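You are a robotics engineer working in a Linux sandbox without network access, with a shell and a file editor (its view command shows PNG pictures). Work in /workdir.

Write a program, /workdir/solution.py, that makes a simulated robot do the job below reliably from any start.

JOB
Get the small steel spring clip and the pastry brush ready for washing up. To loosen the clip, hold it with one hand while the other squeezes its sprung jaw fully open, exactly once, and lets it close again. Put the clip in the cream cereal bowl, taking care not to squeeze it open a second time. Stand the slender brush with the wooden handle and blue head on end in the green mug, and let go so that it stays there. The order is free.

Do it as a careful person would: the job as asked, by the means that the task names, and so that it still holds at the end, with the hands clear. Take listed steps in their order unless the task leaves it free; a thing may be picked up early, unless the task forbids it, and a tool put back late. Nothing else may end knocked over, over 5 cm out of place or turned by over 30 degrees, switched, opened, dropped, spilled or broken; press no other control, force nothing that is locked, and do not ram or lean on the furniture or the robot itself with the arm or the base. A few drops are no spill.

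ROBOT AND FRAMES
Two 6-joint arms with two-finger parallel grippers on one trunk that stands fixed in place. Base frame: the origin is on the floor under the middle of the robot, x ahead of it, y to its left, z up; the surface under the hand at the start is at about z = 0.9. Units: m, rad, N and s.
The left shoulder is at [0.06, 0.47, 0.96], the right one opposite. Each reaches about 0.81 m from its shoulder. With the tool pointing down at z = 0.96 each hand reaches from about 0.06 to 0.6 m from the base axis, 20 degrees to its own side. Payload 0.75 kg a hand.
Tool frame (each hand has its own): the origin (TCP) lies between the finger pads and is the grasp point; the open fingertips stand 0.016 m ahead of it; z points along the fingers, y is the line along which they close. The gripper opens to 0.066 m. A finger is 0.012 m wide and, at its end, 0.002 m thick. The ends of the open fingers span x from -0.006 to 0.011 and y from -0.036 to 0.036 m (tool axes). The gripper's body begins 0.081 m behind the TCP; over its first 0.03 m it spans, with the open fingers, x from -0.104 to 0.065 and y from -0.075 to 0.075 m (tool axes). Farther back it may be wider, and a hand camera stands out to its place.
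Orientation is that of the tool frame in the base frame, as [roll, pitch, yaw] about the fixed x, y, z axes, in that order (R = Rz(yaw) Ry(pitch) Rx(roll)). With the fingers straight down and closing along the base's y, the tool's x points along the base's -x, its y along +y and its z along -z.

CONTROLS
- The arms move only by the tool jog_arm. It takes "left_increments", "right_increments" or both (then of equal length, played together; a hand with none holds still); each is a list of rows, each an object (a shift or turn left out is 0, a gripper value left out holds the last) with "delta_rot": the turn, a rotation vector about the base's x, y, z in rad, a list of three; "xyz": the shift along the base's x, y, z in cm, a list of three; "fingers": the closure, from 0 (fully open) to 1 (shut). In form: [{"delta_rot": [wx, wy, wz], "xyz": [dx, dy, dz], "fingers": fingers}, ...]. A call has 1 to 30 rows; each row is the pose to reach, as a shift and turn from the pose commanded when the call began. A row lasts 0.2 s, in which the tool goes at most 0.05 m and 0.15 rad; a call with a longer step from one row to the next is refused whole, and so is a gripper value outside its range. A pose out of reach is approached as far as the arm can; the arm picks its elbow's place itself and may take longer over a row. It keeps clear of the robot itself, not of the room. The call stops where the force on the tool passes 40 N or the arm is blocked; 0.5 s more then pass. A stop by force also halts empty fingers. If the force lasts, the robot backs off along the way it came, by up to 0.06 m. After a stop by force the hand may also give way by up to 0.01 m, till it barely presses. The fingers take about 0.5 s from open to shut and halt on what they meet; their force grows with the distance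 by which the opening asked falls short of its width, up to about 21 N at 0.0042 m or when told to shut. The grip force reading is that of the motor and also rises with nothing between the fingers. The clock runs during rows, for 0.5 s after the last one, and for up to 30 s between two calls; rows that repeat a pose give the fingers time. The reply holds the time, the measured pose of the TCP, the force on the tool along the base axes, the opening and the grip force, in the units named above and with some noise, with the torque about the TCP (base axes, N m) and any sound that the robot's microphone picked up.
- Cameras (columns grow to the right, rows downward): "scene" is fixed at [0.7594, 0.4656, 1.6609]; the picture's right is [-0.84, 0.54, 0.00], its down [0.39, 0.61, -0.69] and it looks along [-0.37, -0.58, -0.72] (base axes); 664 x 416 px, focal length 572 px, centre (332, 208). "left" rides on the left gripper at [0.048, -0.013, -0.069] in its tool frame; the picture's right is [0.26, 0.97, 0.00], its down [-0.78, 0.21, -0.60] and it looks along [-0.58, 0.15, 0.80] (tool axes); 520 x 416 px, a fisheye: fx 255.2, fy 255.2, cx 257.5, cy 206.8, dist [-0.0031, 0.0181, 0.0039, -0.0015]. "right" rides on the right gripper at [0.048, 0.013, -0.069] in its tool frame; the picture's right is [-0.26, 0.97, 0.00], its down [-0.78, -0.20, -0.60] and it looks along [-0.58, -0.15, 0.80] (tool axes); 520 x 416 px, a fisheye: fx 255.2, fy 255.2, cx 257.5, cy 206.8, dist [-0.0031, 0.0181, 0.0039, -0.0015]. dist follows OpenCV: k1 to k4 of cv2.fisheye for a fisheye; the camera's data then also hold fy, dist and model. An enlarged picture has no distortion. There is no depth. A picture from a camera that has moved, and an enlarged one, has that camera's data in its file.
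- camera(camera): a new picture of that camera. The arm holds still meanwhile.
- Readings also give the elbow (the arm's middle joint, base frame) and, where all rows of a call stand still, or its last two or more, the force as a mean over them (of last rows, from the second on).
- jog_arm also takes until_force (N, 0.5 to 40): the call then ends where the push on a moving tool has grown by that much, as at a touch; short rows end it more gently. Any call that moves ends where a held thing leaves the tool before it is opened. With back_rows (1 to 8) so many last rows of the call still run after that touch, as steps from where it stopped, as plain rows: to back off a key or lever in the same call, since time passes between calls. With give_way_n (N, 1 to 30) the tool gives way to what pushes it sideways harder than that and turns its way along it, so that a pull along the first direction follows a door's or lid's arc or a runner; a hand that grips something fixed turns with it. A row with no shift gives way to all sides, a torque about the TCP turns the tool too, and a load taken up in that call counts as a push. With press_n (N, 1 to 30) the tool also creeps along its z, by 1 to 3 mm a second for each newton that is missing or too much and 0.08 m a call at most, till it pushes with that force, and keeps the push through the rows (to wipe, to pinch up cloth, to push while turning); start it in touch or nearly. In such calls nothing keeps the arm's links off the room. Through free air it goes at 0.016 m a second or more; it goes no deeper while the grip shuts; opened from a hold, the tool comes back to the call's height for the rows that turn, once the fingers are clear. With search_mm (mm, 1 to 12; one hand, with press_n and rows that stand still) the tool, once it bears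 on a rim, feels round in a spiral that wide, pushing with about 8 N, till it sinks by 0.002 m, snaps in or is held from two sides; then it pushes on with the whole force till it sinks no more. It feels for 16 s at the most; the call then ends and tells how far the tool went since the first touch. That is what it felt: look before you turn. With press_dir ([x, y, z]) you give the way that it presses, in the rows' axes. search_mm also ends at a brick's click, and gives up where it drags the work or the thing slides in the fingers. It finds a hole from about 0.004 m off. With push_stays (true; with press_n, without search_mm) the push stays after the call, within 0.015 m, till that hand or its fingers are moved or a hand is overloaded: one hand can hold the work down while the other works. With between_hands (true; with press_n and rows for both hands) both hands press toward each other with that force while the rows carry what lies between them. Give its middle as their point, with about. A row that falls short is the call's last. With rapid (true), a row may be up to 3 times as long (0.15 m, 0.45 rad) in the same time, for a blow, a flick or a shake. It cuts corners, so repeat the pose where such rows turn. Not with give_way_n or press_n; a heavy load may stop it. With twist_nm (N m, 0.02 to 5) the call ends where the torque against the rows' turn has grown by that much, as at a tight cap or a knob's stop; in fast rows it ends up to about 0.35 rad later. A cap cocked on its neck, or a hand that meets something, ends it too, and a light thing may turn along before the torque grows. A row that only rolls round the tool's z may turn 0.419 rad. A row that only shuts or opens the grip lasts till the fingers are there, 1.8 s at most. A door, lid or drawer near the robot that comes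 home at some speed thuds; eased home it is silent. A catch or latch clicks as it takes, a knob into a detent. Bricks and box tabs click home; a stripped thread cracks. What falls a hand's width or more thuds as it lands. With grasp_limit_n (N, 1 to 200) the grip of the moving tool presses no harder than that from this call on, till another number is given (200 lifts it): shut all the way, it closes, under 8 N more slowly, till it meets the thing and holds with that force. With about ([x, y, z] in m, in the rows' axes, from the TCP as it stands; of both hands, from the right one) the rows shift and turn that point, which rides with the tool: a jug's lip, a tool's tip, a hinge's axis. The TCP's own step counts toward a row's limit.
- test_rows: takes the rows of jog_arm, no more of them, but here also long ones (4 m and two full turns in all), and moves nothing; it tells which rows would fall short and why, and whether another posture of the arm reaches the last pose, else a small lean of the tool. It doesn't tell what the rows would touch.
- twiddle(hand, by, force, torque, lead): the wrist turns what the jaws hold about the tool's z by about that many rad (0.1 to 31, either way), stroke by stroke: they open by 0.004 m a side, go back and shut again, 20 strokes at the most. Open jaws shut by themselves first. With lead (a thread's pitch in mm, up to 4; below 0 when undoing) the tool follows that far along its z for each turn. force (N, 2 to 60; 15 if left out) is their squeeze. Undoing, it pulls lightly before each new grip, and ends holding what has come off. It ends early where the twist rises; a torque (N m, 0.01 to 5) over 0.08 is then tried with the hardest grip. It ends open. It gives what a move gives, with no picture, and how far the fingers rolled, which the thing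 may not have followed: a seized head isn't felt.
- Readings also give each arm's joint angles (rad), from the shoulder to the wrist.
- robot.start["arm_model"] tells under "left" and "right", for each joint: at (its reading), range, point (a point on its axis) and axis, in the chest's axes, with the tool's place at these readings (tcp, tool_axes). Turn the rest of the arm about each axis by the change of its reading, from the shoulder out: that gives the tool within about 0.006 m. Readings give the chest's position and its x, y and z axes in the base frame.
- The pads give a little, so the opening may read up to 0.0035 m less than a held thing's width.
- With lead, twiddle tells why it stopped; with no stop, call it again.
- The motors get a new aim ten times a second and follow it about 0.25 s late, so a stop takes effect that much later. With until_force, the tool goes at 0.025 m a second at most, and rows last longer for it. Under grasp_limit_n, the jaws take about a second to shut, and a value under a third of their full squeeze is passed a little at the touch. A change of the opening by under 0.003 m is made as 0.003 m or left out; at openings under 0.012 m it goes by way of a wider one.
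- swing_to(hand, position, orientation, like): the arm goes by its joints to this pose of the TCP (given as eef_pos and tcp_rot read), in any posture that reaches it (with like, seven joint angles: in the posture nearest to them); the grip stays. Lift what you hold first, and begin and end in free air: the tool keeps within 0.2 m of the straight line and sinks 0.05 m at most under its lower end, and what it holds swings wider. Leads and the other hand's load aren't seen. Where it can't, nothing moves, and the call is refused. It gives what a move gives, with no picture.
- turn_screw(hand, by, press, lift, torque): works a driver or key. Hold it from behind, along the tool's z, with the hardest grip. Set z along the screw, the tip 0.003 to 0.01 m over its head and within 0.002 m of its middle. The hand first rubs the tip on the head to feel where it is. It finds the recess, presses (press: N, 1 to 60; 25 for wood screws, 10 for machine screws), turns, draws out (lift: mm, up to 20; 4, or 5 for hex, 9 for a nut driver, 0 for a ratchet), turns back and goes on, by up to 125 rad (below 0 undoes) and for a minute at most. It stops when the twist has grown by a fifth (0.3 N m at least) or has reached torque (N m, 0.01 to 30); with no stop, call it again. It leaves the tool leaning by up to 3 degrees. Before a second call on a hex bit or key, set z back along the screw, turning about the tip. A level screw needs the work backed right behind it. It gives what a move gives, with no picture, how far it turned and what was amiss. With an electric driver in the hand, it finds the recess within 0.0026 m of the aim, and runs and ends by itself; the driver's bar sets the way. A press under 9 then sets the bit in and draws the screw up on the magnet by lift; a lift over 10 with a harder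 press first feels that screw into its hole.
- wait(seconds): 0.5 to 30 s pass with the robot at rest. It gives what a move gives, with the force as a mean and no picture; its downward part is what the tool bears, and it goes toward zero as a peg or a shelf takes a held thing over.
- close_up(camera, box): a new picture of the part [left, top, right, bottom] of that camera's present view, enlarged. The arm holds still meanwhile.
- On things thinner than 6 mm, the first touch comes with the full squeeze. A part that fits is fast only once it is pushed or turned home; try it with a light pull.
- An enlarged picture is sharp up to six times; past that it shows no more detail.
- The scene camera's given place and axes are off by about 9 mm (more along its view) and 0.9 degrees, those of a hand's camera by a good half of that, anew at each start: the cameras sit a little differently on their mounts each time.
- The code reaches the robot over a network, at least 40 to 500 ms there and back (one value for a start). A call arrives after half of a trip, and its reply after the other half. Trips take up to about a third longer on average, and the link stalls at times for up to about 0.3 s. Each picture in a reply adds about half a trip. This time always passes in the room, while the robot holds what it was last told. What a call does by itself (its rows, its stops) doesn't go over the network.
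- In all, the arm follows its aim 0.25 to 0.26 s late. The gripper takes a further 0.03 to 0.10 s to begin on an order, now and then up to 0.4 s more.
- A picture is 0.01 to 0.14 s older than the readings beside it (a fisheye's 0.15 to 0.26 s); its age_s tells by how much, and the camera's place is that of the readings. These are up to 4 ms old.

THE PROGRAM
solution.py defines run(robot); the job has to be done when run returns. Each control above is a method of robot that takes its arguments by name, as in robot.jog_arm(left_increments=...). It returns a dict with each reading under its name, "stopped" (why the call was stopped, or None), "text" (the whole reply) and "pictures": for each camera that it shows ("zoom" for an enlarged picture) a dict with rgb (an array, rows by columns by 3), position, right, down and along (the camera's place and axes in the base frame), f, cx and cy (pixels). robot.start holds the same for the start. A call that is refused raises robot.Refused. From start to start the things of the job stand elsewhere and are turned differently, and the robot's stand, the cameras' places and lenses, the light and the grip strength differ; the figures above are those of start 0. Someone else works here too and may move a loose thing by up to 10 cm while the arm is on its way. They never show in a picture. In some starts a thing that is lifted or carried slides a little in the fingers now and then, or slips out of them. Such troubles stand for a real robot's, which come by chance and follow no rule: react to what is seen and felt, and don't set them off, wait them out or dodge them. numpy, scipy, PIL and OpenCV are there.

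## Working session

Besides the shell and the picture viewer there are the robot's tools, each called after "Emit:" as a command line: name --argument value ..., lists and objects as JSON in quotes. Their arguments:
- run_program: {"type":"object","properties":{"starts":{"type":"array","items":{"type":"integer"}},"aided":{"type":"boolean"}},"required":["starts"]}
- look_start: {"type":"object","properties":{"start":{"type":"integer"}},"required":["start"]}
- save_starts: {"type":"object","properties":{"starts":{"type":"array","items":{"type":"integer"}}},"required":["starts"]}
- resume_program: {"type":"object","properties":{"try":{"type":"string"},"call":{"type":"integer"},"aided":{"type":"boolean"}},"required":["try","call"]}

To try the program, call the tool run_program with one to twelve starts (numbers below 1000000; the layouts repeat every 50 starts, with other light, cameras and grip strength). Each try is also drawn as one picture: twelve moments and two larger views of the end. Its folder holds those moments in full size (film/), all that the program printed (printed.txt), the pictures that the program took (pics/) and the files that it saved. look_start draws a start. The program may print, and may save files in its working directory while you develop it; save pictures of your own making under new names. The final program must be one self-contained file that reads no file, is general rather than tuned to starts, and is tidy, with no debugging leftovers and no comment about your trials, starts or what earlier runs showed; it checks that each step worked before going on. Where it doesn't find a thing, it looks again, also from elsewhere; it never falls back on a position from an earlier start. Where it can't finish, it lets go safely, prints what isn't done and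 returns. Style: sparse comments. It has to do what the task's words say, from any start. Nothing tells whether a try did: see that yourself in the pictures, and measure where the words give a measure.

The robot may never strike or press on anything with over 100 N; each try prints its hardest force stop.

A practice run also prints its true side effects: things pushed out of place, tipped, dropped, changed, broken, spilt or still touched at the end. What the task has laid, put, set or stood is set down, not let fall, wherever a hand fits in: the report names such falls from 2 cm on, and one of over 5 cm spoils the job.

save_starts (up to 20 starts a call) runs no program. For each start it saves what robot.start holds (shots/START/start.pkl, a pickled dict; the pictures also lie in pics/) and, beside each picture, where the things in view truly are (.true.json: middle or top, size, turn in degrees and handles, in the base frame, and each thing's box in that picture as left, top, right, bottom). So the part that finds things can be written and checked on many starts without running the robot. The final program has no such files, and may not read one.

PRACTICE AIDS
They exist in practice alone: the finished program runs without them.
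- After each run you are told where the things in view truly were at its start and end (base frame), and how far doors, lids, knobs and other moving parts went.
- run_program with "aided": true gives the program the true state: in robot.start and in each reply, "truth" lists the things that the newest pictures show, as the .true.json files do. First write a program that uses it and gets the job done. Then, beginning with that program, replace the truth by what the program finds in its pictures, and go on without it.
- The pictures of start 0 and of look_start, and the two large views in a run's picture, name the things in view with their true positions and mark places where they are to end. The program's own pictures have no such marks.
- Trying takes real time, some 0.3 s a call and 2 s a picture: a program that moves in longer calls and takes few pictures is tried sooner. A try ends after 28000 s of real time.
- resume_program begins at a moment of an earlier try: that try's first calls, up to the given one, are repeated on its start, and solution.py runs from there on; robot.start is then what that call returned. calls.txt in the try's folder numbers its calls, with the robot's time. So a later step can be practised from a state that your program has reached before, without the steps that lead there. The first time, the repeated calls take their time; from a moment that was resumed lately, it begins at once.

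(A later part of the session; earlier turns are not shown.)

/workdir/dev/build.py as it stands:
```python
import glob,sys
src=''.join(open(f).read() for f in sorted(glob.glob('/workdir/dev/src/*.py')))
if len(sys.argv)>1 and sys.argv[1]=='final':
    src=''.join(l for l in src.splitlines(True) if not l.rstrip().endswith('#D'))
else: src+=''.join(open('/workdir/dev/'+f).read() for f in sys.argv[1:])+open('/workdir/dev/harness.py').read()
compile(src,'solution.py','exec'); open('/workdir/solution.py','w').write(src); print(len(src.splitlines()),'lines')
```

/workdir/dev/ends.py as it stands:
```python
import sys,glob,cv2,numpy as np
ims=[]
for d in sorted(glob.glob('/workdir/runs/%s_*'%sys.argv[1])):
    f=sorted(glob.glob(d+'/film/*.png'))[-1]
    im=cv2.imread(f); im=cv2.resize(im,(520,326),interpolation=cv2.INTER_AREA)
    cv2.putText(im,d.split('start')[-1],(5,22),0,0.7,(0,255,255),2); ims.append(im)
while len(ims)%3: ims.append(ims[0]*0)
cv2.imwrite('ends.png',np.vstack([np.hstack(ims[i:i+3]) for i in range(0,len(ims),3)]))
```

View /workdir/dev/v.png

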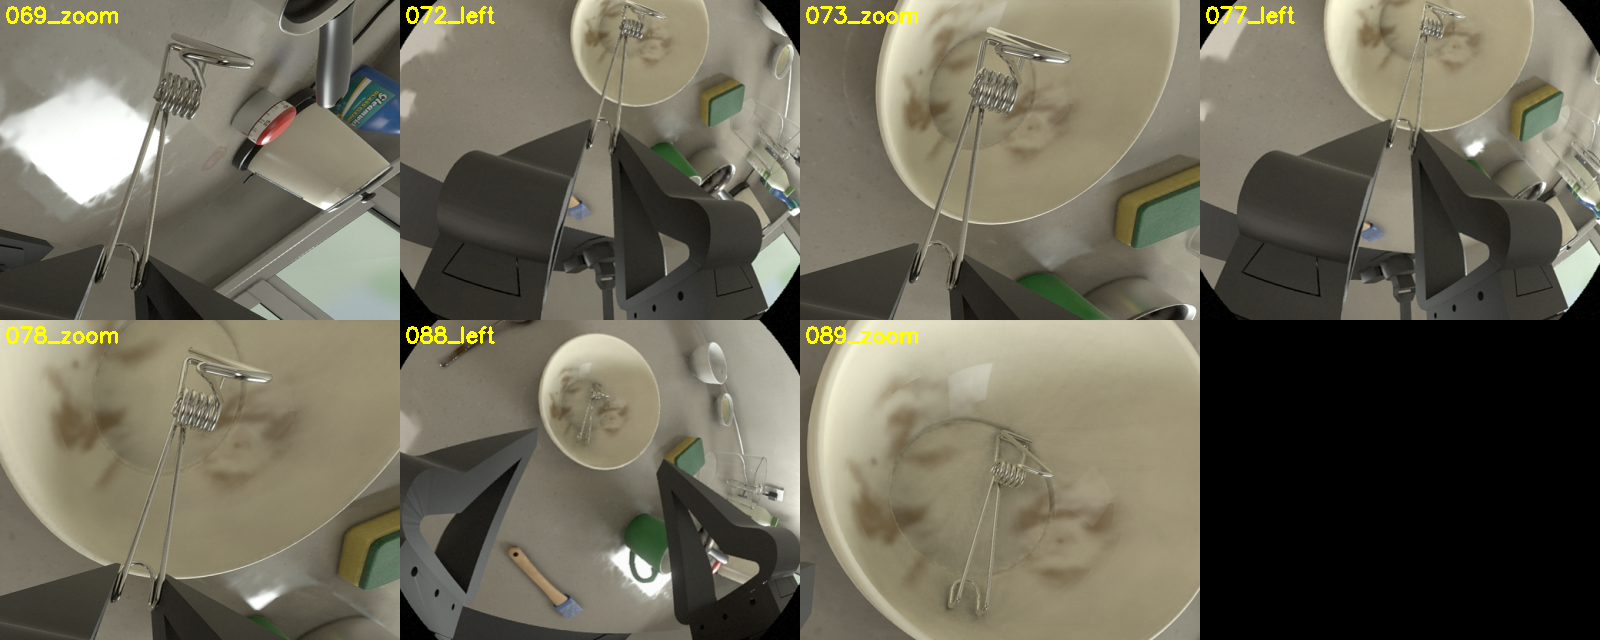

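```bash
cd /workdir/dev && python build.py final && awk 'length>120' ../solution.py; grep -n 'note(\|shot(\|TRUE\|truth\|open(' ../solution.py; cp ../solution.py final_034.py; diff final_028.py final_034.py
```

```text
1913 lines
857c857
< BRUSH = np.array([[-197, 8.8, 3.7], [-160, 8.2, 3.7], [-120, 8.3, 3.7], [-90, 9.8, 3.7], [-61, 12.9, 3.7],
---
> BRUSH = np.array([[-197, 8.8, 4.3], [-160, 8.2, 4.3], [-120, 8.3, 4.3], [-90, 9.8, 4.3], [-61, 12.9, 4.3],
858a859
> FLAT, ON_EDGE = np.eye(3), ry(-0.06) @ rx(np.pi / 2)  # how the brush can lie
917c918
<     def headings(self, view, place):
---
>     def headings(self, view, place, rest):
924c925,926
<         return [rz(a) for a in angles[np.argsort(ndimage.uniform_filter1d(wood, 13, mode="wrap") - wood)[:10]]]
---
>         order = np.argsort(ndimage.uniform_filter1d(wood, 13, mode="wrap") - wood)
>         return [rz(a) @ rest for a in angles[order[:10]]]
963c965
<     def find(self, view):
---
>     def find(self, view, rest=FLAT):
973c975
<         found = [self.search(view, self.headings(view, place), place, 0.4 * outer, 0.025)
---
>         found = [self.search(view, self.headings(view, place, rest), place, 0.4 * outer, 0.025)
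988a991,993
>             if self.tint == BLUE and score < self.sure:
>                 T, score = self.find(view, ON_EDGE)
>                 score -= 0.1  # a slimmer outline matches by chance more easily
1034c1039
<     return 0.005 if name == "brush" else np.max((HOOK - CLIP_CORNERS) @ T[2, :3]) + 0.0004
---
>     return 0.005 + 0.007 * abs(T[2, 1]) if name == "brush" else np.max((HOOK - CLIP_CORNERS) @ T[2, :3]) + 0.0004
1042c1047
<         rests = RESTS if name == "clip" else [np.eye(3), rx(np.pi)]
---
>         rests = RESTS if name == "clip" else [rest @ rx(a) for rest in (FLAT, ON_EDGE) for a in (0, np.pi)]
1596c1601
<         if not 0.006 < arm.width < 0.027:
---
>         if not (0.006 if name == "clip" else SHUT) < arm.width < 0.027:
1774c1779
<         turns = [rot(b * view.camera[:3, 2]) @ expected[:3, :3] @ ry(a)
---
>         turns = [rot(b * view.camera[:3, 2]) @ rot(a * arm.tool[:3, 1]) @ expected[:3, :3]
```

Emit:
run_program --starts '[120016,163341,207782,254405,319912,366620,421835,487739,553342,640745,712248,786601]'

```text
start 120016: the program ran to its end; ended at 271 s after 116 calls; force stops 0; side effects: none; picture: runs/034_start120016/film.png
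truly, at the start (base frame, m): wire hanging clip middle [0.402, 0.089, 0.906], turned 138.0 degrees; clip jaw middle [0.418, 0.108, 0.925], turned to -20.0 degrees (shut -20.0, open 24.0); used cereal bowl middle [0.691, 0.106, 0.934], turned 84.0 degrees; oil brush middle [0.298, -0.096, 0.906], turned 100.0 degrees; mug top [0.491, -0.069, 0.907], turned 165.0 degrees; used mug middle [0.474, -0.064, 0.947], turned 165.0 degrees; burnt milk pan middle [0.565, -0.3, 0.949], turned -82.0 degrees; used teaspoon middle [0.56, 0.31, 0.907], turned -10.0 degrees
truly, at the end (base frame, m): wire hanging clip middle [0.68, 0.11, 0.941], turned 159.0 degrees; clip jaw middle [0.683, 0.108, 0.91], turned to -20.0 degrees (shut -20.0, open 24.0); used cereal bowl middle [0.691, 0.106, 0.934], turned 84.0 degrees; oil brush middle [0.511, -0.046, 0.998], turned -135.0 degrees; mug top [0.491, -0.069, 0.907], turned 165.0 degrees; dial middle [0.565, -0.51, 0.948], turned to 0.0 degrees (shut 0.0, open 355.0); kitchen timer middle [0.565, -0.51, 0.917], turned -90.0 degrees; burnt milk pan middle [0.565, -0.3, 0.949], turned -82.0 degrees; kettle lid middle [0.644, -0.697, 1.115], turned to -0.0 degrees (shut 0.0, open 82.0)
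truly, parts that move: clip jaw turns from -20 (shut) to 24 (open) degrees: -20 at the start, -20 to 24 on the way, -20 at the end; dial turns from 0 (shut) to 355 (open) degrees: 0 at the start, 0 to 0 on the way, 0 at the end; kettle lid turns from 0 (shut) to 82 (open) degrees: -0 at the start, -0 to -0 on the way, -0 at the end; cutlery unit drawer slides from 0 (shut) to 565 (open) mm: 0 at the start, 0 to 0 on the way, 0 at the end
Done.

start 163341: the program ran to its end; ended at 293 s after 129 calls; force stops 0; side effects: none; picture: runs/034_start163341/film.png
truly, at the start (base frame, m): wire hanging clip middle [0.432, 0.257, 0.906], turned -167.0 degrees; clip jaw middle [0.426, 0.281, 0.925], turned to -20.0 degrees (shut -20.0, open 24.0); used cereal bowl middle [0.596, 0.129, 0.934], turned -87.0 degrees; oil brush middle [0.386, -0.137, 0.906], turned 67.0 degrees; mug top [0.565, -0.038, 0.907], turned 151.0 degrees; dial middle [0.615, -0.51, 0.948], turned to 0.0 degrees (shut 0.0, open 355.0); kitchen timer middle [0.615, -0.51, 0.917], turned -90.0 degrees; burnt milk pan middle [0.615, -0.3, 0.949], turned -82.0 degrees
truly, at the end (base frame, m): wire hanging clip middle [0.61, 0.135, 0.922], turned -33.0 degrees; clip jaw middle [0.593, 0.113, 0.936], turned to -20.0 degrees (shut -20.0, open 24.0); used cereal bowl middle [0.596, 0.129, 0.934], turned -87.0 degrees; oil brush middle [0.596, -0.027, 1.001], turned -161.0 degrees; mug top [0.565, -0.038, 0.907], turned 151.0 degrees; dial middle [0.615, -0.51, 0.948], turned to 0.0 degrees (shut 0.0, open 355.0); kitchen timer middle [0.615, -0.51, 0.917], turned -90.0 degrees
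truly, parts that move: clip jaw turns from -20 (shut) to 24 (open) degrees: -20 at the start, -20 to 24 on the way, -20 at the end; dial turns from 0 (shut) to 355 (open) degrees: 0 at the start, 0 to 0 on the way, 0 at the end; cutlery unit drawer slides from 0 (shut) to 565 (open) mm: 0 at the start, 0 to 0 on the way, 0 at the end
Setback: the brush has left the right hand.
Done.

start 207782: the program ran to its end; ended at 380 s after 162 calls; force stops 1, the hardest at 45 N; side effects: none; picture: runs/034_start207782/film.png
truly, at the start (base frame, m): wire hanging clip middle [0.308, 0.05, 0.906], turned -85.0 degrees; clip jaw middle [0.284, 0.047, 0.925], turned to -20.0 degrees (shut -20.0, open 24.0); used cereal bowl middle [0.685, -0.157, 0.934], turned -169.0 degrees; oil brush middle [0.28, -0.246, 0.906], turned 51.0 degrees; used mug middle [0.527, -0.281, 0.947], turned -101.0 degrees
truly, at the end (base frame, m): wire hanging clip middle [0.659, -0.158, 0.93], turned 3.0 degrees; clip jaw middle [0.686, -0.153, 0.915], turned to -20.0 degrees (shut -20.0, open 24.0); used cereal bowl middle [0.685, -0.157, 0.934], turned -169.0 degrees; oil brush middle [0.561, -0.25, 1.006], turned -162.0 degrees; mug top [0.53, -0.263, 0.907], turned -101.0 degrees; burnt milk pan middle [0.565, -0.55, 0.949], turned -82.0 degrees; used mug middle [0.527, -0.281, 0.947], turned -101.0 degrees
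truly, parts that move: clip jaw turns from -20 (shut) to 24 (open) degrees: -20 at the start, -20 to 24 on the way, -20 at the end; cutlery unit drawer slides from 0 (shut) to 565 (open) mm: 0 at the start, 0 to 0 on the way, 0 at the end
Setback: the right arm was stopped: stopped in row 5 (right hand): the force on the tool passed its limit at 45 N (the readings are from after the stop); the commanded pose is now the measured one.
Done.

start 254405: the program ran to its end; ended at 264 s after 107 calls; force stops 0; side effects: none; picture: runs/034_start254405/film.png
truly, at the start (base frame, m): wire hanging clip middle [0.406, 0.227, 0.906], turned -86.0 degrees; clip jaw middle [0.382, 0.225, 0.925], turned to -20.0 degrees (shut -20.0, open 24.0); used cereal bowl middle [0.607, 0.177, 0.934], turned -2.0 degrees; oil brush middle [0.382, 0.01, 0.906], turned -78.0 degrees; dial middle [0.565, -0.51, 0.948], turned to 0.0 degrees (shut 0.0, open 355.0); kitchen timer middle [0.565, -0.51, 0.917], turned -90.0 degrees; used teaspoon middle [0.56, 0.31, 0.907], turned -10.0 degrees; burnt milk pan middle [0.565, -0.3, 0.949], turned -82.0 degrees; kettle lid middle [0.644, -0.697, 1.115], turned to -0.0 degrees (shut 0.0, open 82.0); used mug middle [0.497, -0.007, 0.947], turned 175.0 degrees; cutlery unit drawer middle [0.498, 0.22, 0.777], slid to 0.0 (shut 0.0, open 0.565)
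truly, at the end (base frame, m): wire hanging clip middle [0.617, 0.177, 0.919], turned -70.0 degrees; clip jaw middle [0.592, 0.168, 0.935], turned to -20.0 degrees (shut -20.0, open 24.0); used cereal bowl middle [0.607, 0.177, 0.934], turned -2.0 degrees; oil brush middle [0.545, -0.022, 1.004], turned 155.0 degrees; mug top [0.515, -0.008, 0.907], turned 176.0 degrees; dial middle [0.565, -0.51, 0.948], turned to 0.0 degrees (shut 0.0, open 355.0); kitchen timer middle [0.565, -0.51, 0.917], turned -90.0 degrees; burnt milk pan middle [0.565, -0.3, 0.949], turned -82.0 degrees; used teaspoon middle [0.56, 0.31, 0.907], turned -10.0 degrees; kettle lid middle [0.644, -0.697, 1.115], turned to -0.0 degrees (shut 0.0, open 82.0)
truly, parts that move: clip jaw turns from -20 (shut) to 24 (open) degrees: -20 at the start, -20 to 24 on the way, -20 at the end; dial turns from 0 (shut) to 355 (open) degrees: 0 at the start, 0 to 0 on the way, 0 at the end; kettle lid turns from 0 (shut) to 82 (open) degrees: -0 at the start, -0 to -0 on the way, -0 at the end; cutlery unit drawer slides from 0 (shut) to 565 (open) mm: 0 at the start, 0 to 0 on the way, 0 at the end
Done.

start 319912: the program ran to its end; ended at 259 s after 118 calls; force stops 0; side effects: none; picture: runs/034_start319912/film.png
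truly, at the start (base frame, m): wire hanging clip middle [0.478, 0.194, 0.906], turned 17.0 degrees; clip jaw middle [0.486, 0.171, 0.925], turned to -20.0 degrees (shut -20.0, open 24.0); used cereal bowl middle [0.656, 0.094, 0.934], turned 23.0 degrees; oil brush middle [0.34, -0.101, 0.906], turned -52.0 degrees; used mug middle [0.516, -0.064, 0.947], turned 10.0 degrees; used teaspoon middle [0.56, 0.26, 0.907], turned -10.0 degrees; burnt milk pan middle [0.565, -0.35, 0.949], turned -82.0 degrees; cutlery unit drawer middle [0.498, 0.17, 0.777], slid to 0.0 (shut 0.0, open 0.565)
truly, at the end (base frame, m): wire hanging clip middle [0.665, 0.093, 0.923], turned 144.0 degrees; clip jaw middle [0.638, 0.105, 0.915], turned to -20.0 degrees (shut -20.0, open 24.0); used cereal bowl middle [0.656, 0.094, 0.934], turned 23.0 degrees; oil brush middle [0.521, -0.042, 1.005], turned -136.0 degrees; mug top [0.498, -0.067, 0.907], turned 10.0 degrees; dial middle [0.565, -0.56, 0.948], turned to 0.0 degrees (shut 0.0, open 355.0); kitchen timer middle [0.565, -0.56, 0.917], turned -90.0 degrees; burnt milk pan middle [0.565, -0.35, 0.949], turned -82.0 degrees
truly, parts that move: clip jaw turns from -20 (shut) to 24 (open) degrees: -20 at the start, -20 to 24 on the way, -20 at the end; cutlery unit drawer slides from 0 (shut) to 565 (open) mm: 0 at the start, 0 to 0 on the way, 0 at the end; dial turns from 0 (shut) to 355 (open) degrees: 0 at the start, 0 to 0 on the way, 0 at the end
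Done.

start 366620: the program ran to its end; ended at 252 s after 117 calls; force stops 0; side effects: none; picture: runs/034_start366620/film.png
truly, at the start (base frame, m): wire hanging clip middle [0.516, 0.224, 0.906], turned 124.0 degrees; clip jaw middle [0.536, 0.239, 0.925], turned to -20.0 degrees (shut -20.0, open 24.0); used cereal bowl middle [0.663, 0.167, 0.934], turned 168.0 degrees; oil brush middle [0.398, 0.031, 0.906], turned -16.0 degrees; used mug middle [0.507, -0.08, 0.947], turned 0.0 degrees; burnt milk pan middle [0.565, -0.3, 0.949], turned -82.0 degrees; used teaspoon middle [0.56, 0.31, 0.907], turned -10.0 degrees; sponge middle [0.665, -0.065, 0.916]
truly, at the end (base frame, m): wire hanging clip middle [0.668, 0.174, 0.923], turned -164.0 degrees; clip jaw middle [0.639, 0.163, 0.917], turned to -20.0 degrees (shut -20.0, open 24.0); used cereal bowl middle [0.663, 0.167, 0.934], turned 168.0 degrees; oil brush middle [0.511, -0.054, 1.006], turned -134.0 degrees; mug top [0.489, -0.08, 0.907], turned 0.0 degrees; dial middle [0.565, -0.51, 0.948], turned to 0.0 degrees (shut 0.0, open 355.0); kitchen timer middle [0.565, -0.51, 0.917], turned -90.0 degrees; burnt milk pan middle [0.565, -0.3, 0.949], turned -82.0 degrees; used teaspoon middle [0.56, 0.31, 0.907], turned -10.0 degrees; kettle lid middle [0.644, -0.697, 1.115], turned to -0.0 degrees (shut 0.0, open 82.0)
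truly, parts that move: clip jaw turns from -20 (shut) to 24 (open) degrees: -20 at the start, -20 to 24 on the way, -20 at the end; dial turns from 0 (shut) to 355 (open) degrees: 0 at the start, 0 to 0 on the way, 0 at the end; cutlery unit drawer slides from 0 (shut) to 565 (open) mm: 0 at the start, 0 to 0 on the way, 0 at the end; kettle lid turns from 0 (shut) to 82 (open) degrees: -0 at the start, -0 to -0 on the way, -0 at the end
Done.

start 421835: the program ran to its end; ended at 241 s after 106 calls; force stops 0; side effects: none; picture: runs/034_start421835/film.png
truly, at the start (base frame, m): wire hanging clip middle [0.303, 0.125, 0.906], turned 143.0 degrees; clip jaw middle [0.317, 0.145, 0.925], turned to -20.0 degrees (shut -20.0, open 24.0); used cereal bowl middle [0.595, 0.012, 0.934], turned -158.0 degrees; oil brush middle [0.254, -0.21, 0.906], turned -98.0 degrees; used mug middle [0.504, -0.198, 0.947], turned 166.0 degrees; used teaspoon middle [0.56, 0.16, 0.907], turned -10.0 degrees; cutlery unit drawer middle [0.498, 0.07, 0.777], slid to 0.0 (shut 0.0, open 0.565)
truly, at the end (base frame, m): wire hanging clip middle [0.598, 0.016, 0.941], turned 18.0 degrees; clip jaw middle [0.595, 0.016, 0.91], turned to -20.0 degrees (shut -20.0, open 24.0); used cereal bowl middle [0.595, 0.012, 0.934], turned -158.0 degrees; oil brush middle [0.553, -0.192, 1.005], turned -163.0 degrees; burnt milk pan middle [0.565, -0.45, 0.949], turned -82.0 degrees; dial middle [0.565, -0.66, 0.948], turned to 0.0 degrees (shut 0.0, open 355.0); used mug middle [0.504, -0.198, 0.947], turned 166.0 degrees; kitchen timer middle [0.565, -0.66, 0.917], turned -90.0 degrees
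truly, parts that move: clip jaw turns from -20 (shut) to 24 (open) degrees: -20 at the start, -20 to 24 on the way, -20 at the end; cutlery unit drawer slides from 0 (shut) to 565 (open) mm: 0 at the start, 0 to 0 on the way, 0 at the end; dial turns from 0 (shut) to 355 (open) degrees: 0 at the start, 0 to 0 on the way, 0 at the end
Done.

start 487739: the program ran to its end; ended at 388 s after 153 calls; force stops 0; side effects: none; picture: runs/034_start487739/film.png
truly, at the start (base frame, m): wire hanging clip middle [0.428, 0.289, 0.906], turned 158.0 degrees; clip jaw middle [0.436, 0.312, 0.925], turned to -20.0 degrees (shut -20.0, open 24.0); used cereal bowl middle [0.688, 0.1, 0.934], turned 97.0 degrees; oil brush middle [0.411, 0.008, 0.906], turned -50.0 degrees; dial middle [0.615, -0.51, 0.948], turned to 0.0 degrees (shut 0.0, open 355.0); kitchen timer middle [0.615, -0.51, 0.917], turned -90.0 degrees; used teaspoon middle [0.61, 0.31, 0.907], turned -10.0 degrees; burnt milk pan middle [0.615, -0.3, 0.949], turned -82.0 degrees
truly, at the end (base frame, m): wire hanging clip middle [0.673, 0.107, 0.94], turned 148.0 degrees; clip jaw middle [0.681, 0.1, 0.911], turned to -20.0 degrees (shut -20.0, open 24.0); used cereal bowl middle [0.688, 0.1, 0.934], turned 98.0 degrees; oil brush middle [0.626, -0.081, 0.997], turned -163.0 degrees; mug top [0.597, -0.09, 0.907], turned 170.0 degrees; dial middle [0.615, -0.51, 0.948], turned to 0.0 degrees (shut 0.0, open 355.0); kitchen timer middle [0.615, -0.51, 0.917], turned -90.0 degrees
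truly, parts that move: clip jaw turns from -20 (shut) to 24 (open) degrees: -20 at the start, -20 to 24 on the way, -20 at the end; dial turns from 0 (shut) to 355 (open) degrees: 0 at the start, 0 to 0 on the way, 0 at the end; cutlery unit drawer slides from 0 (shut) to 565 (open) mm: 0 at the start, 0 to 0 on the way, 0 at the end
Setback: the brush is not where it was.
Setback: the brush lies otherwise than expected.
Done.

start 553342: the program ran to its end; ended at 284 s after 121 calls; force stops 0; side effects: none; picture: runs/034_start553342/film.png
truly, at the start (base frame, m): wire hanging clip middle [0.342, 0.338, 0.906], turned -58.0 degrees; clip jaw middle [0.322, 0.325, 0.925], turned to -20.0 degrees (shut -20.0, open 24.0); used cereal bowl middle [0.693, 0.133, 0.934], turned -93.0 degrees; oil brush middle [0.337, -0.129, 0.906], turned 55.0 degrees; mug top [0.494, -0.039, 0.907], turned -82.0 degrees; dial middle [0.565, -0.51, 0.948], turned to 0.0 degrees (shut 0.0, open 355.0); kitchen timer middle [0.565, -0.51, 0.917], turned -90.0 degrees; used mug middle [0.496, -0.057, 0.947], turned -82.0 degrees; used teaspoon middle [0.56, 0.31, 0.907], turned -10.0 degrees; burnt milk pan middle [0.565, -0.3, 0.949], turned -82.0 degrees; kettle lid middle [0.644, -0.697, 1.115], turned to -0.0 degrees (shut 0.0, open 82.0); cutlery unit drawer middle [0.498, 0.22, 0.777], slid to 0.0 (shut 0.0, open 0.565)
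truly, at the end (base frame, m): wire hanging clip middle [0.705, 0.12, 0.928], turned -36.0 degrees; clip jaw middle [0.683, 0.135, 0.914], turned to -20.0 degrees (shut -20.0, open 24.0); used cereal bowl middle [0.693, 0.133, 0.934], turned -93.0 degrees; oil brush middle [0.512, -0.012, 1.002], turned -128.0 degrees; mug top [0.494, -0.039, 0.907], turned -82.0 degrees; dial middle [0.565, -0.51, 0.948], turned to 0.0 degrees (shut 0.0, open 355.0); kitchen timer middle [0.565, -0.51, 0.917], turned -90.0 degrees; burnt milk pan middle [0.565, -0.3, 0.949], turned -82.0 degrees; kettle lid middle [0.644, -0.697, 1.115], turned to -0.0 degrees (shut 0.0, open 82.0); used teaspoon middle [0.56, 0.31, 0.907], turned -10.0 degrees
truly, parts that move: clip jaw turns from -20 (shut) to 24 (open) degrees: -20 at the start, -20 to 24 on the way, -20 at the end; dial turns from 0 (shut) to 355 (open) degrees: 0 at the start, 0 to 0 on the way, 0 at the end; kettle lid turns from 0 (shut) to 82 (open) degrees: -0 at the start, -0 to -0 on the way, -0 at the end; cutlery unit drawer slides from 0 (shut) to 565 (open) mm: 0 at the start, 0 to 0 on the way, 0 at the end
Setback: the brush lies otherwise than expected.
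Done.

start 640745: the program ran to its end; ended at 249 s after 111 calls; force stops 0; side effects: none; picture: runs/034_start640745/film.png
truly, at the start (base frame, m): wire hanging clip middle [0.513, 0.139, 0.906], turned 110.0 degrees; clip jaw middle [0.536, 0.148, 0.925], turned to -20.0 degrees (shut -20.0, open 24.0); used cereal bowl middle [0.683, 0.069, 0.934], turned 2.0 degrees; oil brush middle [0.263, -0.104, 0.906], turned -73.0 degrees; mug top [0.536, -0.139, 0.907], turned -131.0 degrees; used mug middle [0.524, -0.153, 0.947], turned -131.0 degrees; used teaspoon middle [0.56, 0.21, 0.907], turned -10.0 degrees; burnt milk pan middle [0.565, -0.4, 0.949], turned -82.0 degrees; cutlery unit drawer middle [0.498, 0.12, 0.777], slid to 0.0 (shut 0.0, open 0.565)
truly, at the end (base frame, m): wire hanging clip middle [0.66, 0.088, 0.937], turned 157.0 degrees; clip jaw middle [0.677, 0.08, 0.913], turned to -20.0 degrees (shut -20.0, open 24.0); used cereal bowl middle [0.683, 0.069, 0.934], turned 2.0 degrees; oil brush middle [0.557, -0.113, 1.002], turned -132.0 degrees; mug top [0.536, -0.139, 0.907], turned -131.0 degrees; burnt milk pan middle [0.565, -0.4, 0.949], turned -82.0 degrees; dial middle [0.565, -0.61, 0.948], turned to 0.0 degrees (shut 0.0, open 355.0); kitchen timer middle [0.565, -0.61, 0.917], turned -90.0 degrees
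truly, parts that move: clip jaw turns from -20 (shut) to 24 (open) degrees: -20 at the start, -20 to 24 on the way, -20 at the end; cutlery unit drawer slides from 0 (shut) to 565 (open) mm: 0 at the start, 0 to 0 on the way, 0 at the end; dial turns from 0 (shut) to 355 (open) degrees: 0 at the start, 0 to 0 on the way, 0 at the end
Done.

start 712248: the program ran to its end; ended at 251 s after 109 calls; force stops 0; side effects: none; picture: runs/034_start712248/film.png
truly, at the start (base frame, m): wire hanging clip middle [0.27, 0.052, 0.906], turned 141.0 degrees; clip jaw middle [0.285, 0.071, 0.925], turned to -20.0 degrees (shut -20.0, open 24.0); used cereal bowl middle [0.634, 0.113, 0.934], turned 23.0 degrees; oil brush middle [0.289, -0.147, 0.906], turned -95.0 degrees; mug top [0.512, -0.112, 0.907], turned 74.0 degrees; used mug middle [0.517, -0.095, 0.947], turned 74.0 degrees; burnt milk pan middle [0.565, -0.35, 0.949], turned -82.0 degrees; used teaspoon middle [0.56, 0.26, 0.907], turned -10.0 degrees; cutlery unit drawer middle [0.498, 0.17, 0.777], slid to 0.0 (shut 0.0, open 0.565)
truly, at the end (base frame, m): wire hanging clip middle [0.645, 0.12, 0.924], turned -160.0 degrees; clip jaw middle [0.62, 0.104, 0.915], turned to -20.0 degrees (shut -20.0, open 24.0); used cereal bowl middle [0.634, 0.113, 0.934], turned 23.0 degrees; oil brush middle [0.527, -0.085, 0.997], turned -122.0 degrees; mug top [0.512, -0.112, 0.907], turned 74.0 degrees; dial middle [0.565, -0.56, 0.948], turned to 0.0 degrees (shut 0.0, open 355.0); kitchen timer middle [0.565, -0.56, 0.917], turned -90.0 degrees; burnt milk pan middle [0.565, -0.35, 0.949], turned -82.0 degrees
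truly, parts that move: clip jaw turns from -20 (shut) to 24 (open) degrees: -20 at the start, -20 to 24 on the way, -20 at the end; cutlery unit drawer slides from 0 (shut) to 565 (open) mm: 0 at the start, 0 to 0 on the way, 0 at the end; dial turns from 0 (shut) to 355 (open) degrees: 0 at the start, 0 to 0 on the way, 0 at the end
Done.

start 786601: the program ran to its end; ended at 318 s after 129 calls; force stops 0; side effects: none; picture: runs/034_start786601/film.png
truly, at the start (base frame, m): wire hanging clip middle [0.484, 0.108, 0.906], turned -67.0 degrees; clip jaw middle [0.462, 0.097, 0.925], turned to -20.0 degrees (shut -20.0, open 24.0); used cereal bowl middle [0.679, 0.071, 0.934], turned 89.0 degrees; oil brush middle [0.331, -0.169, 0.906], turned -103.0 degrees; used mug middle [0.506, -0.099, 0.947], turned -23.0 degrees; burnt milk pan middle [0.565, -0.35, 0.949], turned -82.0 degrees; used teaspoon middle [0.56, 0.26, 0.907], turned -10.0 degrees; cutlery unit drawer middle [0.498, 0.17, 0.777], slid to 0.0 (shut 0.0, open 0.565)
truly, at the end (base frame, m): wire hanging clip middle [0.688, 0.073, 0.921], turned -65.0 degrees; clip jaw middle [0.661, 0.068, 0.935], turned to -20.0 degrees (shut -20.0, open 24.0); used cereal bowl middle [0.679, 0.071, 0.934], turned 89.0 degrees; oil brush middle [0.522, -0.08, 1.006], turned -160.0 degrees; mug top [0.49, -0.092, 0.907], turned -23.0 degrees; dial middle [0.565, -0.56, 0.948], turned to 0.0 degrees (shut 0.0, open 355.0); burnt milk pan middle [0.565, -0.35, 0.949], turned -82.0 degrees; kitchen timer middle [0.565, -0.56, 0.917], turned -90.0 degrees
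truly, parts that move: clip jaw turns from -20 (shut) to 24 (open) degrees: -20 at the start, -20 to 24 on the way, -20 at the end; cutlery unit drawer slides from 0 (shut) to 565 (open) mm: 0 at the start, 0 to 0 on the way, 0 at the end; dial turns from 0 (shut) to 355 (open) degrees: 0 at the start, 0 to 0 on the way, 0 at the end
Setback: the bowl stands otherwise than expected.
Setback: the brush is not where it was.
Done.
```

```bash
cd /workdir/dev; python ends.py 034; cat ../runs/034_start207782/calls.txt | awk '{printf "%s %s %s | ", $1,$2,substr($4,1,3)}'; echo; ls ../runs/034_start207782/pics | grep png | sed 's/.png//' | tr '\n' ' '
```

```text
1 2.2 cam | 2 4.4 jog | 3 7.5 jog | 4 7.6 cam | 5 10.6 jog | 6 13.9 jog | 7 14.0 cam | 8 15.1 cam | 9 15.5 clo | 10 17.4 clo | 11 19.4 clo | 12 21.3 clo | 13 22.9 clo | 14 32.6 jog | 15 32.7 cam | 16 33.5 clo | 17 37.2 jog | 18 38.8 jog | 19 42.3 jog | 20 42.4 clo | 21 46.1 jog | 22 46.2 clo | 23 49.6 jog | 24 51.3 jog | 25 52.9 jog | 26 54.0 jog | 27 55.6 jog | 28 59.8 jog | 29 61.6 jog | 30 62.0 clo | 31 78.2 jog | 32 81.7 jog | 33 85.9 jog | 34 87.6 jog | 35 89.2 jog | 36 91.1 jog | 37 92.1 jog | 38 95.0 jog | 39 99.3 jog | 40 105.2 jog | 41 111.9 jog | 42 113.1 jog | 43 113.3 cam | 44 113.8 clo | 45 117.4 jog | 46 119.1 jog | 47 122.5 jog | 48 124.2 jog | 49 124.3 clo | 50 127.9 jog | 51 128.1 clo | 52 131.3 jog | 53 132.9 jog | 54 134.0 jog | 55 135.7 jog | 56 139.6 jog | 57 139.7 clo | 58 150.9 jog | 59 151.2 clo | 60 157.5 jog | 61 163.2 jog | 62 163.3 clo | 63 166.4 jog | 64 168.2 jog | 65 170.3 jog | 66 170.4 clo | 67 174.8 jog | 68 176.6 jog | 69 178.4 jog | 70 180.1 jog | 71 180.2 clo | 72 183.9 jog | 73 186.9 jog | 74 187.1 clo | 75 189.7 jog | 76 191.5 jog | 77 191.7 clo | 78 193.9 jog | 79 196.2 jog |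 80 200.1 jog | 81 202.9 jog | 82 208.6 jog | 83 208.8 clo | 84 223.2 jog | 85 226.7 jog | 86 226.8 cam | 87 227.1 clo | 88 232.6 jog | 89 236.5 jog | 90 238.1 jog | 91 240.2 jog | 92 240.3 cam | 93 240.6 clo | 94 248.1 jog | 95 250.4 jog | 96 255.7 jog | 97 259.4 jog | 98 261.5 jog | 99 261.6 cam | 100 261.9 clo | 101 271.0 jog | 102 271.1 cam | 103 271.6 cam | 104 275.2 jog | 105 276.9 jog | 106 279.5 jog | 107 279.6 cam | 108 282.1 jog | 109 282.2 cam | 110 284.2 jog | 111 285.9 jog | 112 287.3 jog | 113 291.2 jog | 114 296.4 jog | 115 298.7 jog | 116 298.8 cam | 117 299.3 cam | 118 301.1 jog | 119 302.7 jog | 120 306.0 jog | 121 308.0 jog | 122 308.1 cam | 123 310.7 jog | 124 312.6 jog | 125 314.4 jog | 126 316.3 jog | 127 316.4 cam | 128 318.7 jog | 129 320.4 jog | 130 322.1 jog | 131 323.1 jog | 132 324.7 jog | 133 328.6 jog | 134 328.8 cam | 135 337.9 jog | 136 339.3 jog | 137 344.5 jog | 138 347.4 jog | 139 347.5 cam | 140 348.0 cam | 141 348.3 clo | 142 348.6 clo | 143 349.4 clo | 144 349.7 clo | 145 352.2 jog | 146 354.1 jog | 147 354.2 cam | 148 354.5 clo | 149 354.8 clo | 150 355.6 clo | 151 355.9 clo | 152 358.0 jog | 153 361.7 jog | 154 361.8 cam | 155 364.4 jog | 156 367.5 jog | 157 370.6 jog | 158 370.7 clo | 159 371.0 clo | 160 372.9 clo | 161 373.1 clo | 162 379.5 jog | 
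000_left 000_right 000_scene 001_scene 005_right 009_left 010_scene 011_zoom 012_zoom 013_zoom 014_zoom 016_zoom 019_left 020_zoom 025_zoom 028_zoom 038_zoom 057_right 058_zoom 064_zoom 067_zoom 074_zoom 077_zoom 081_zoom 085_zoom 091_zoom 095_zoom 098_zoom 105_zoom 109_right 110_zoom 116_right 117_zoom 124_right 125_zoom 128_right 129_right 133_right 135_right 143_right 144_right 150_right 155_right 163_right 169_left 170_left 171_zoom 172_zoom 173_zoom 174_zoom 177_left 178_zoom 179_zoom 180_zoom 181_zoom 185_left 189_zoom 190_zoom 191_zoom 192_zoom 
```

View /workdir/dev/ends.png

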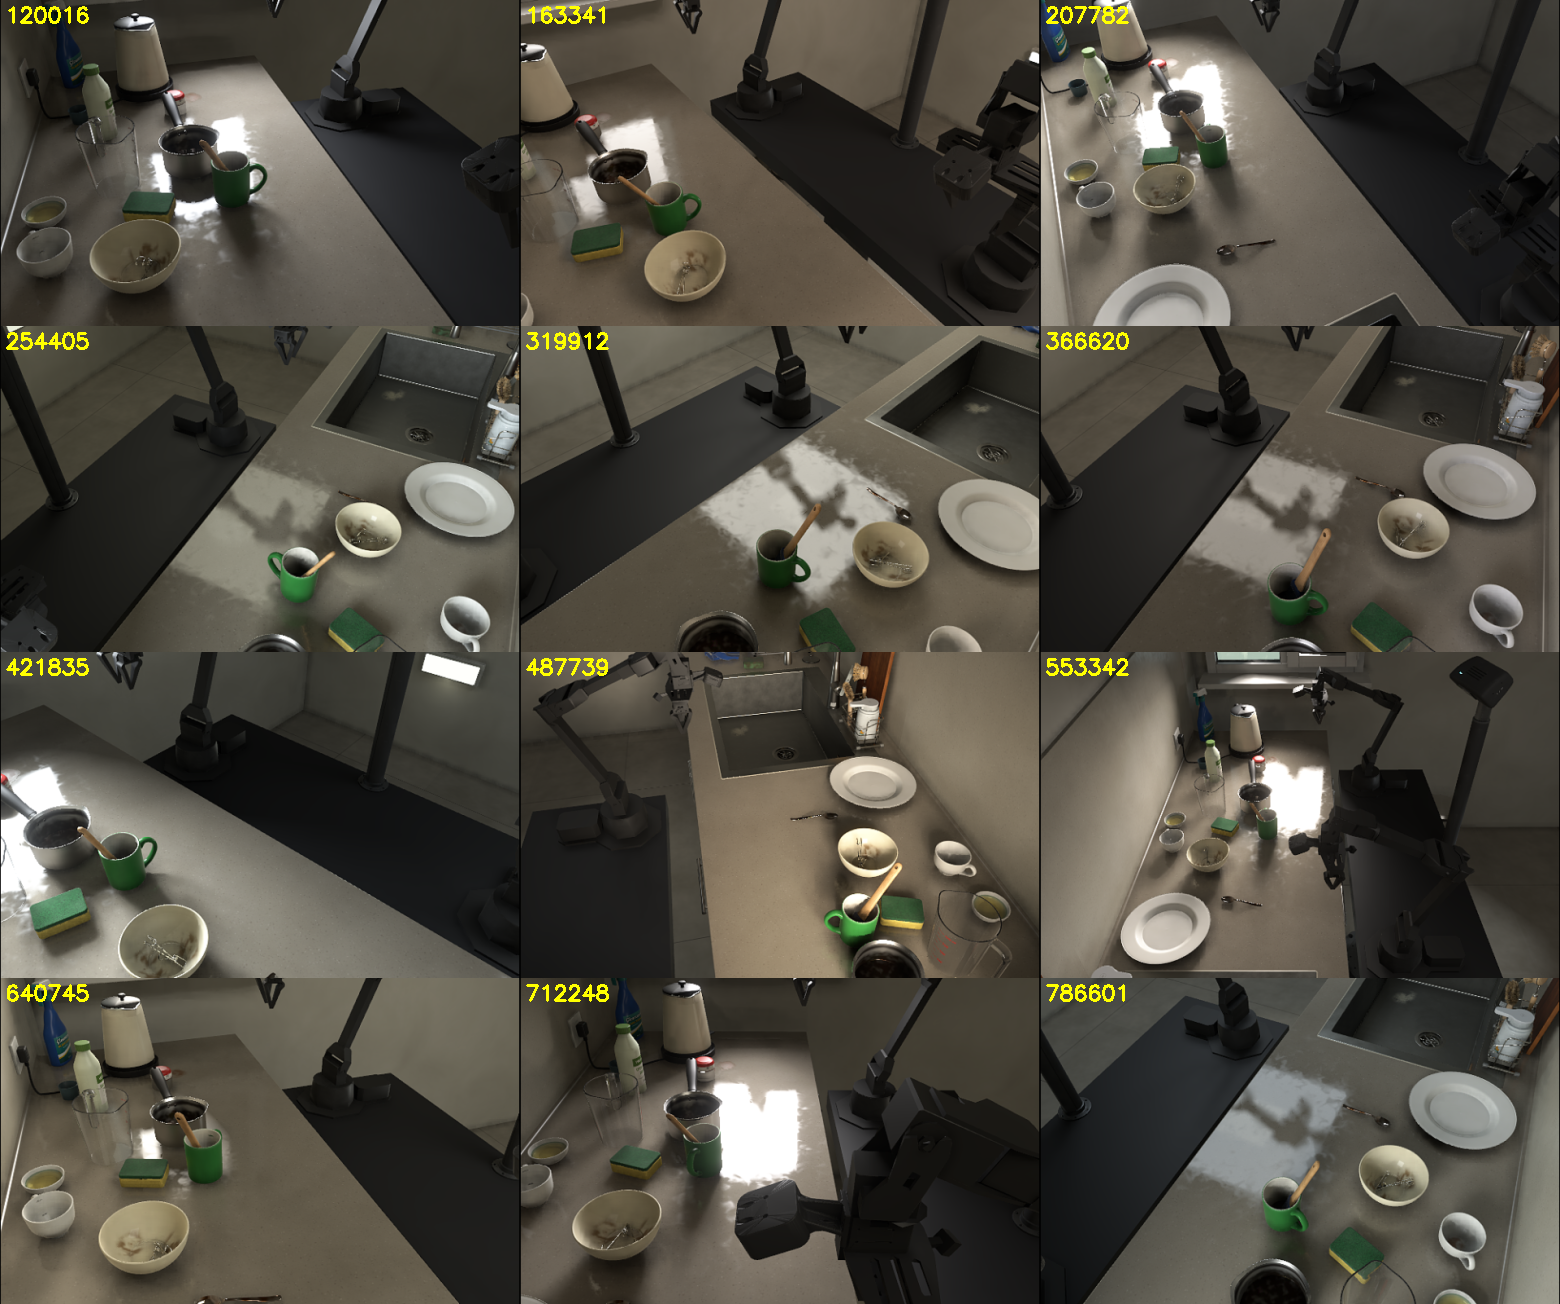

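View /workdir/runs/034_start207782/film.png

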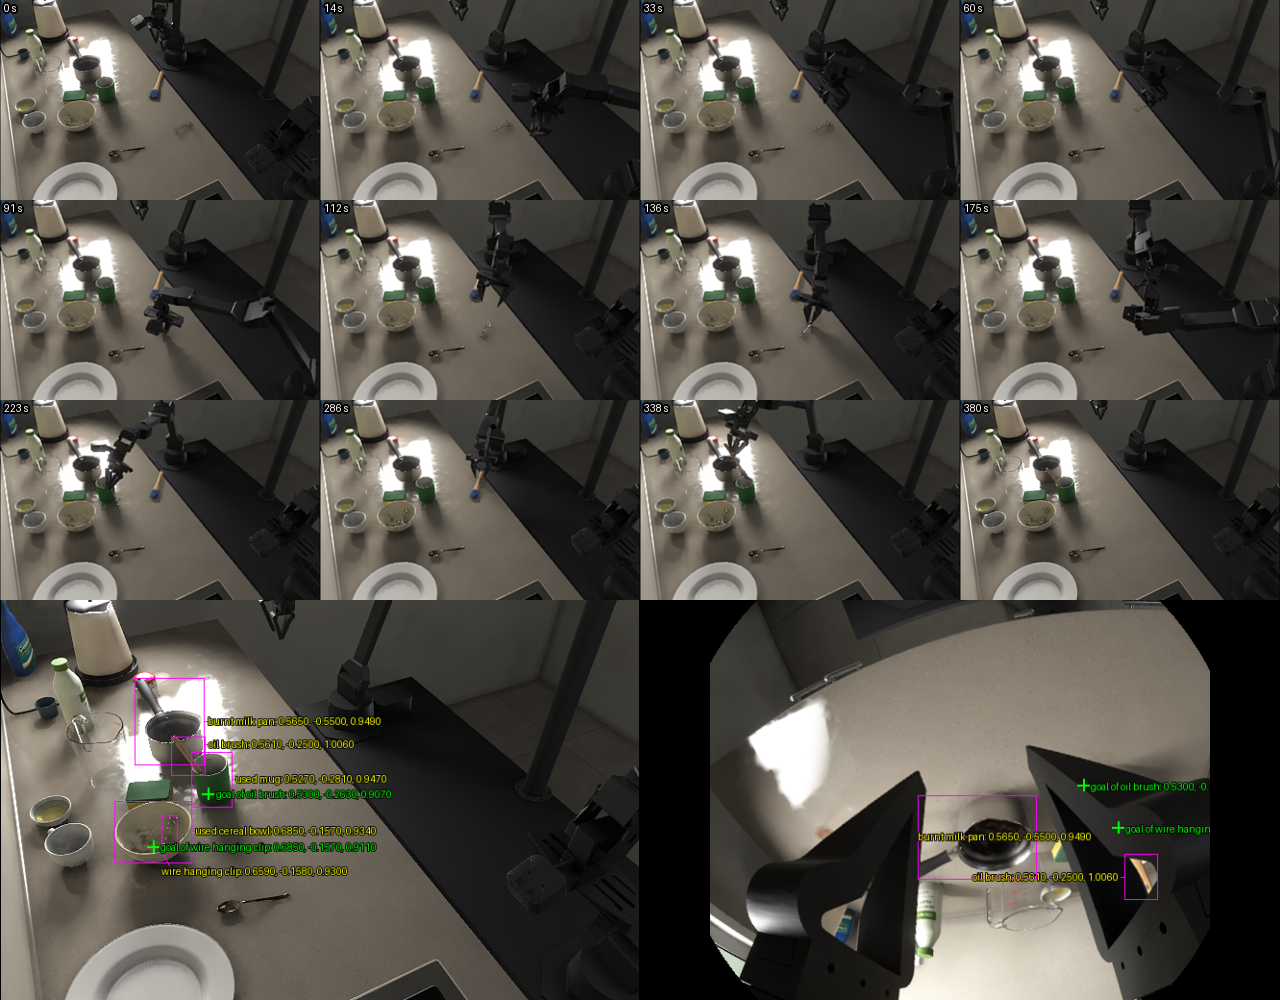

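```bash
cd /workdir; cmp solution.py runs/034_start786601/solution.py && echo "solution.py is the tested file"; grep -n '^import\|^from\|print(' solution.py
```

```text
solution.py is the tested file
5:from functools import lru_cache
7:import cv2
8:import numpy as np
9:from scipy import ndimage
10:from scipy.optimize import least_squares
11:from scipy.spatial.distance import cdist
12:from scipy.spatial.transform import Rotation
1091:    def footprint(self, name):
1097:        self.bare |= self.footprint(name) & ndimage.binary_closing(self.bare, iterations=9)
1105:            low |= self.footprint(name)
1879:            print("Setback: %s." % trouble)
1909:        print("Not done: %s." % ", ".join(missing) if missing else "Done.")
```

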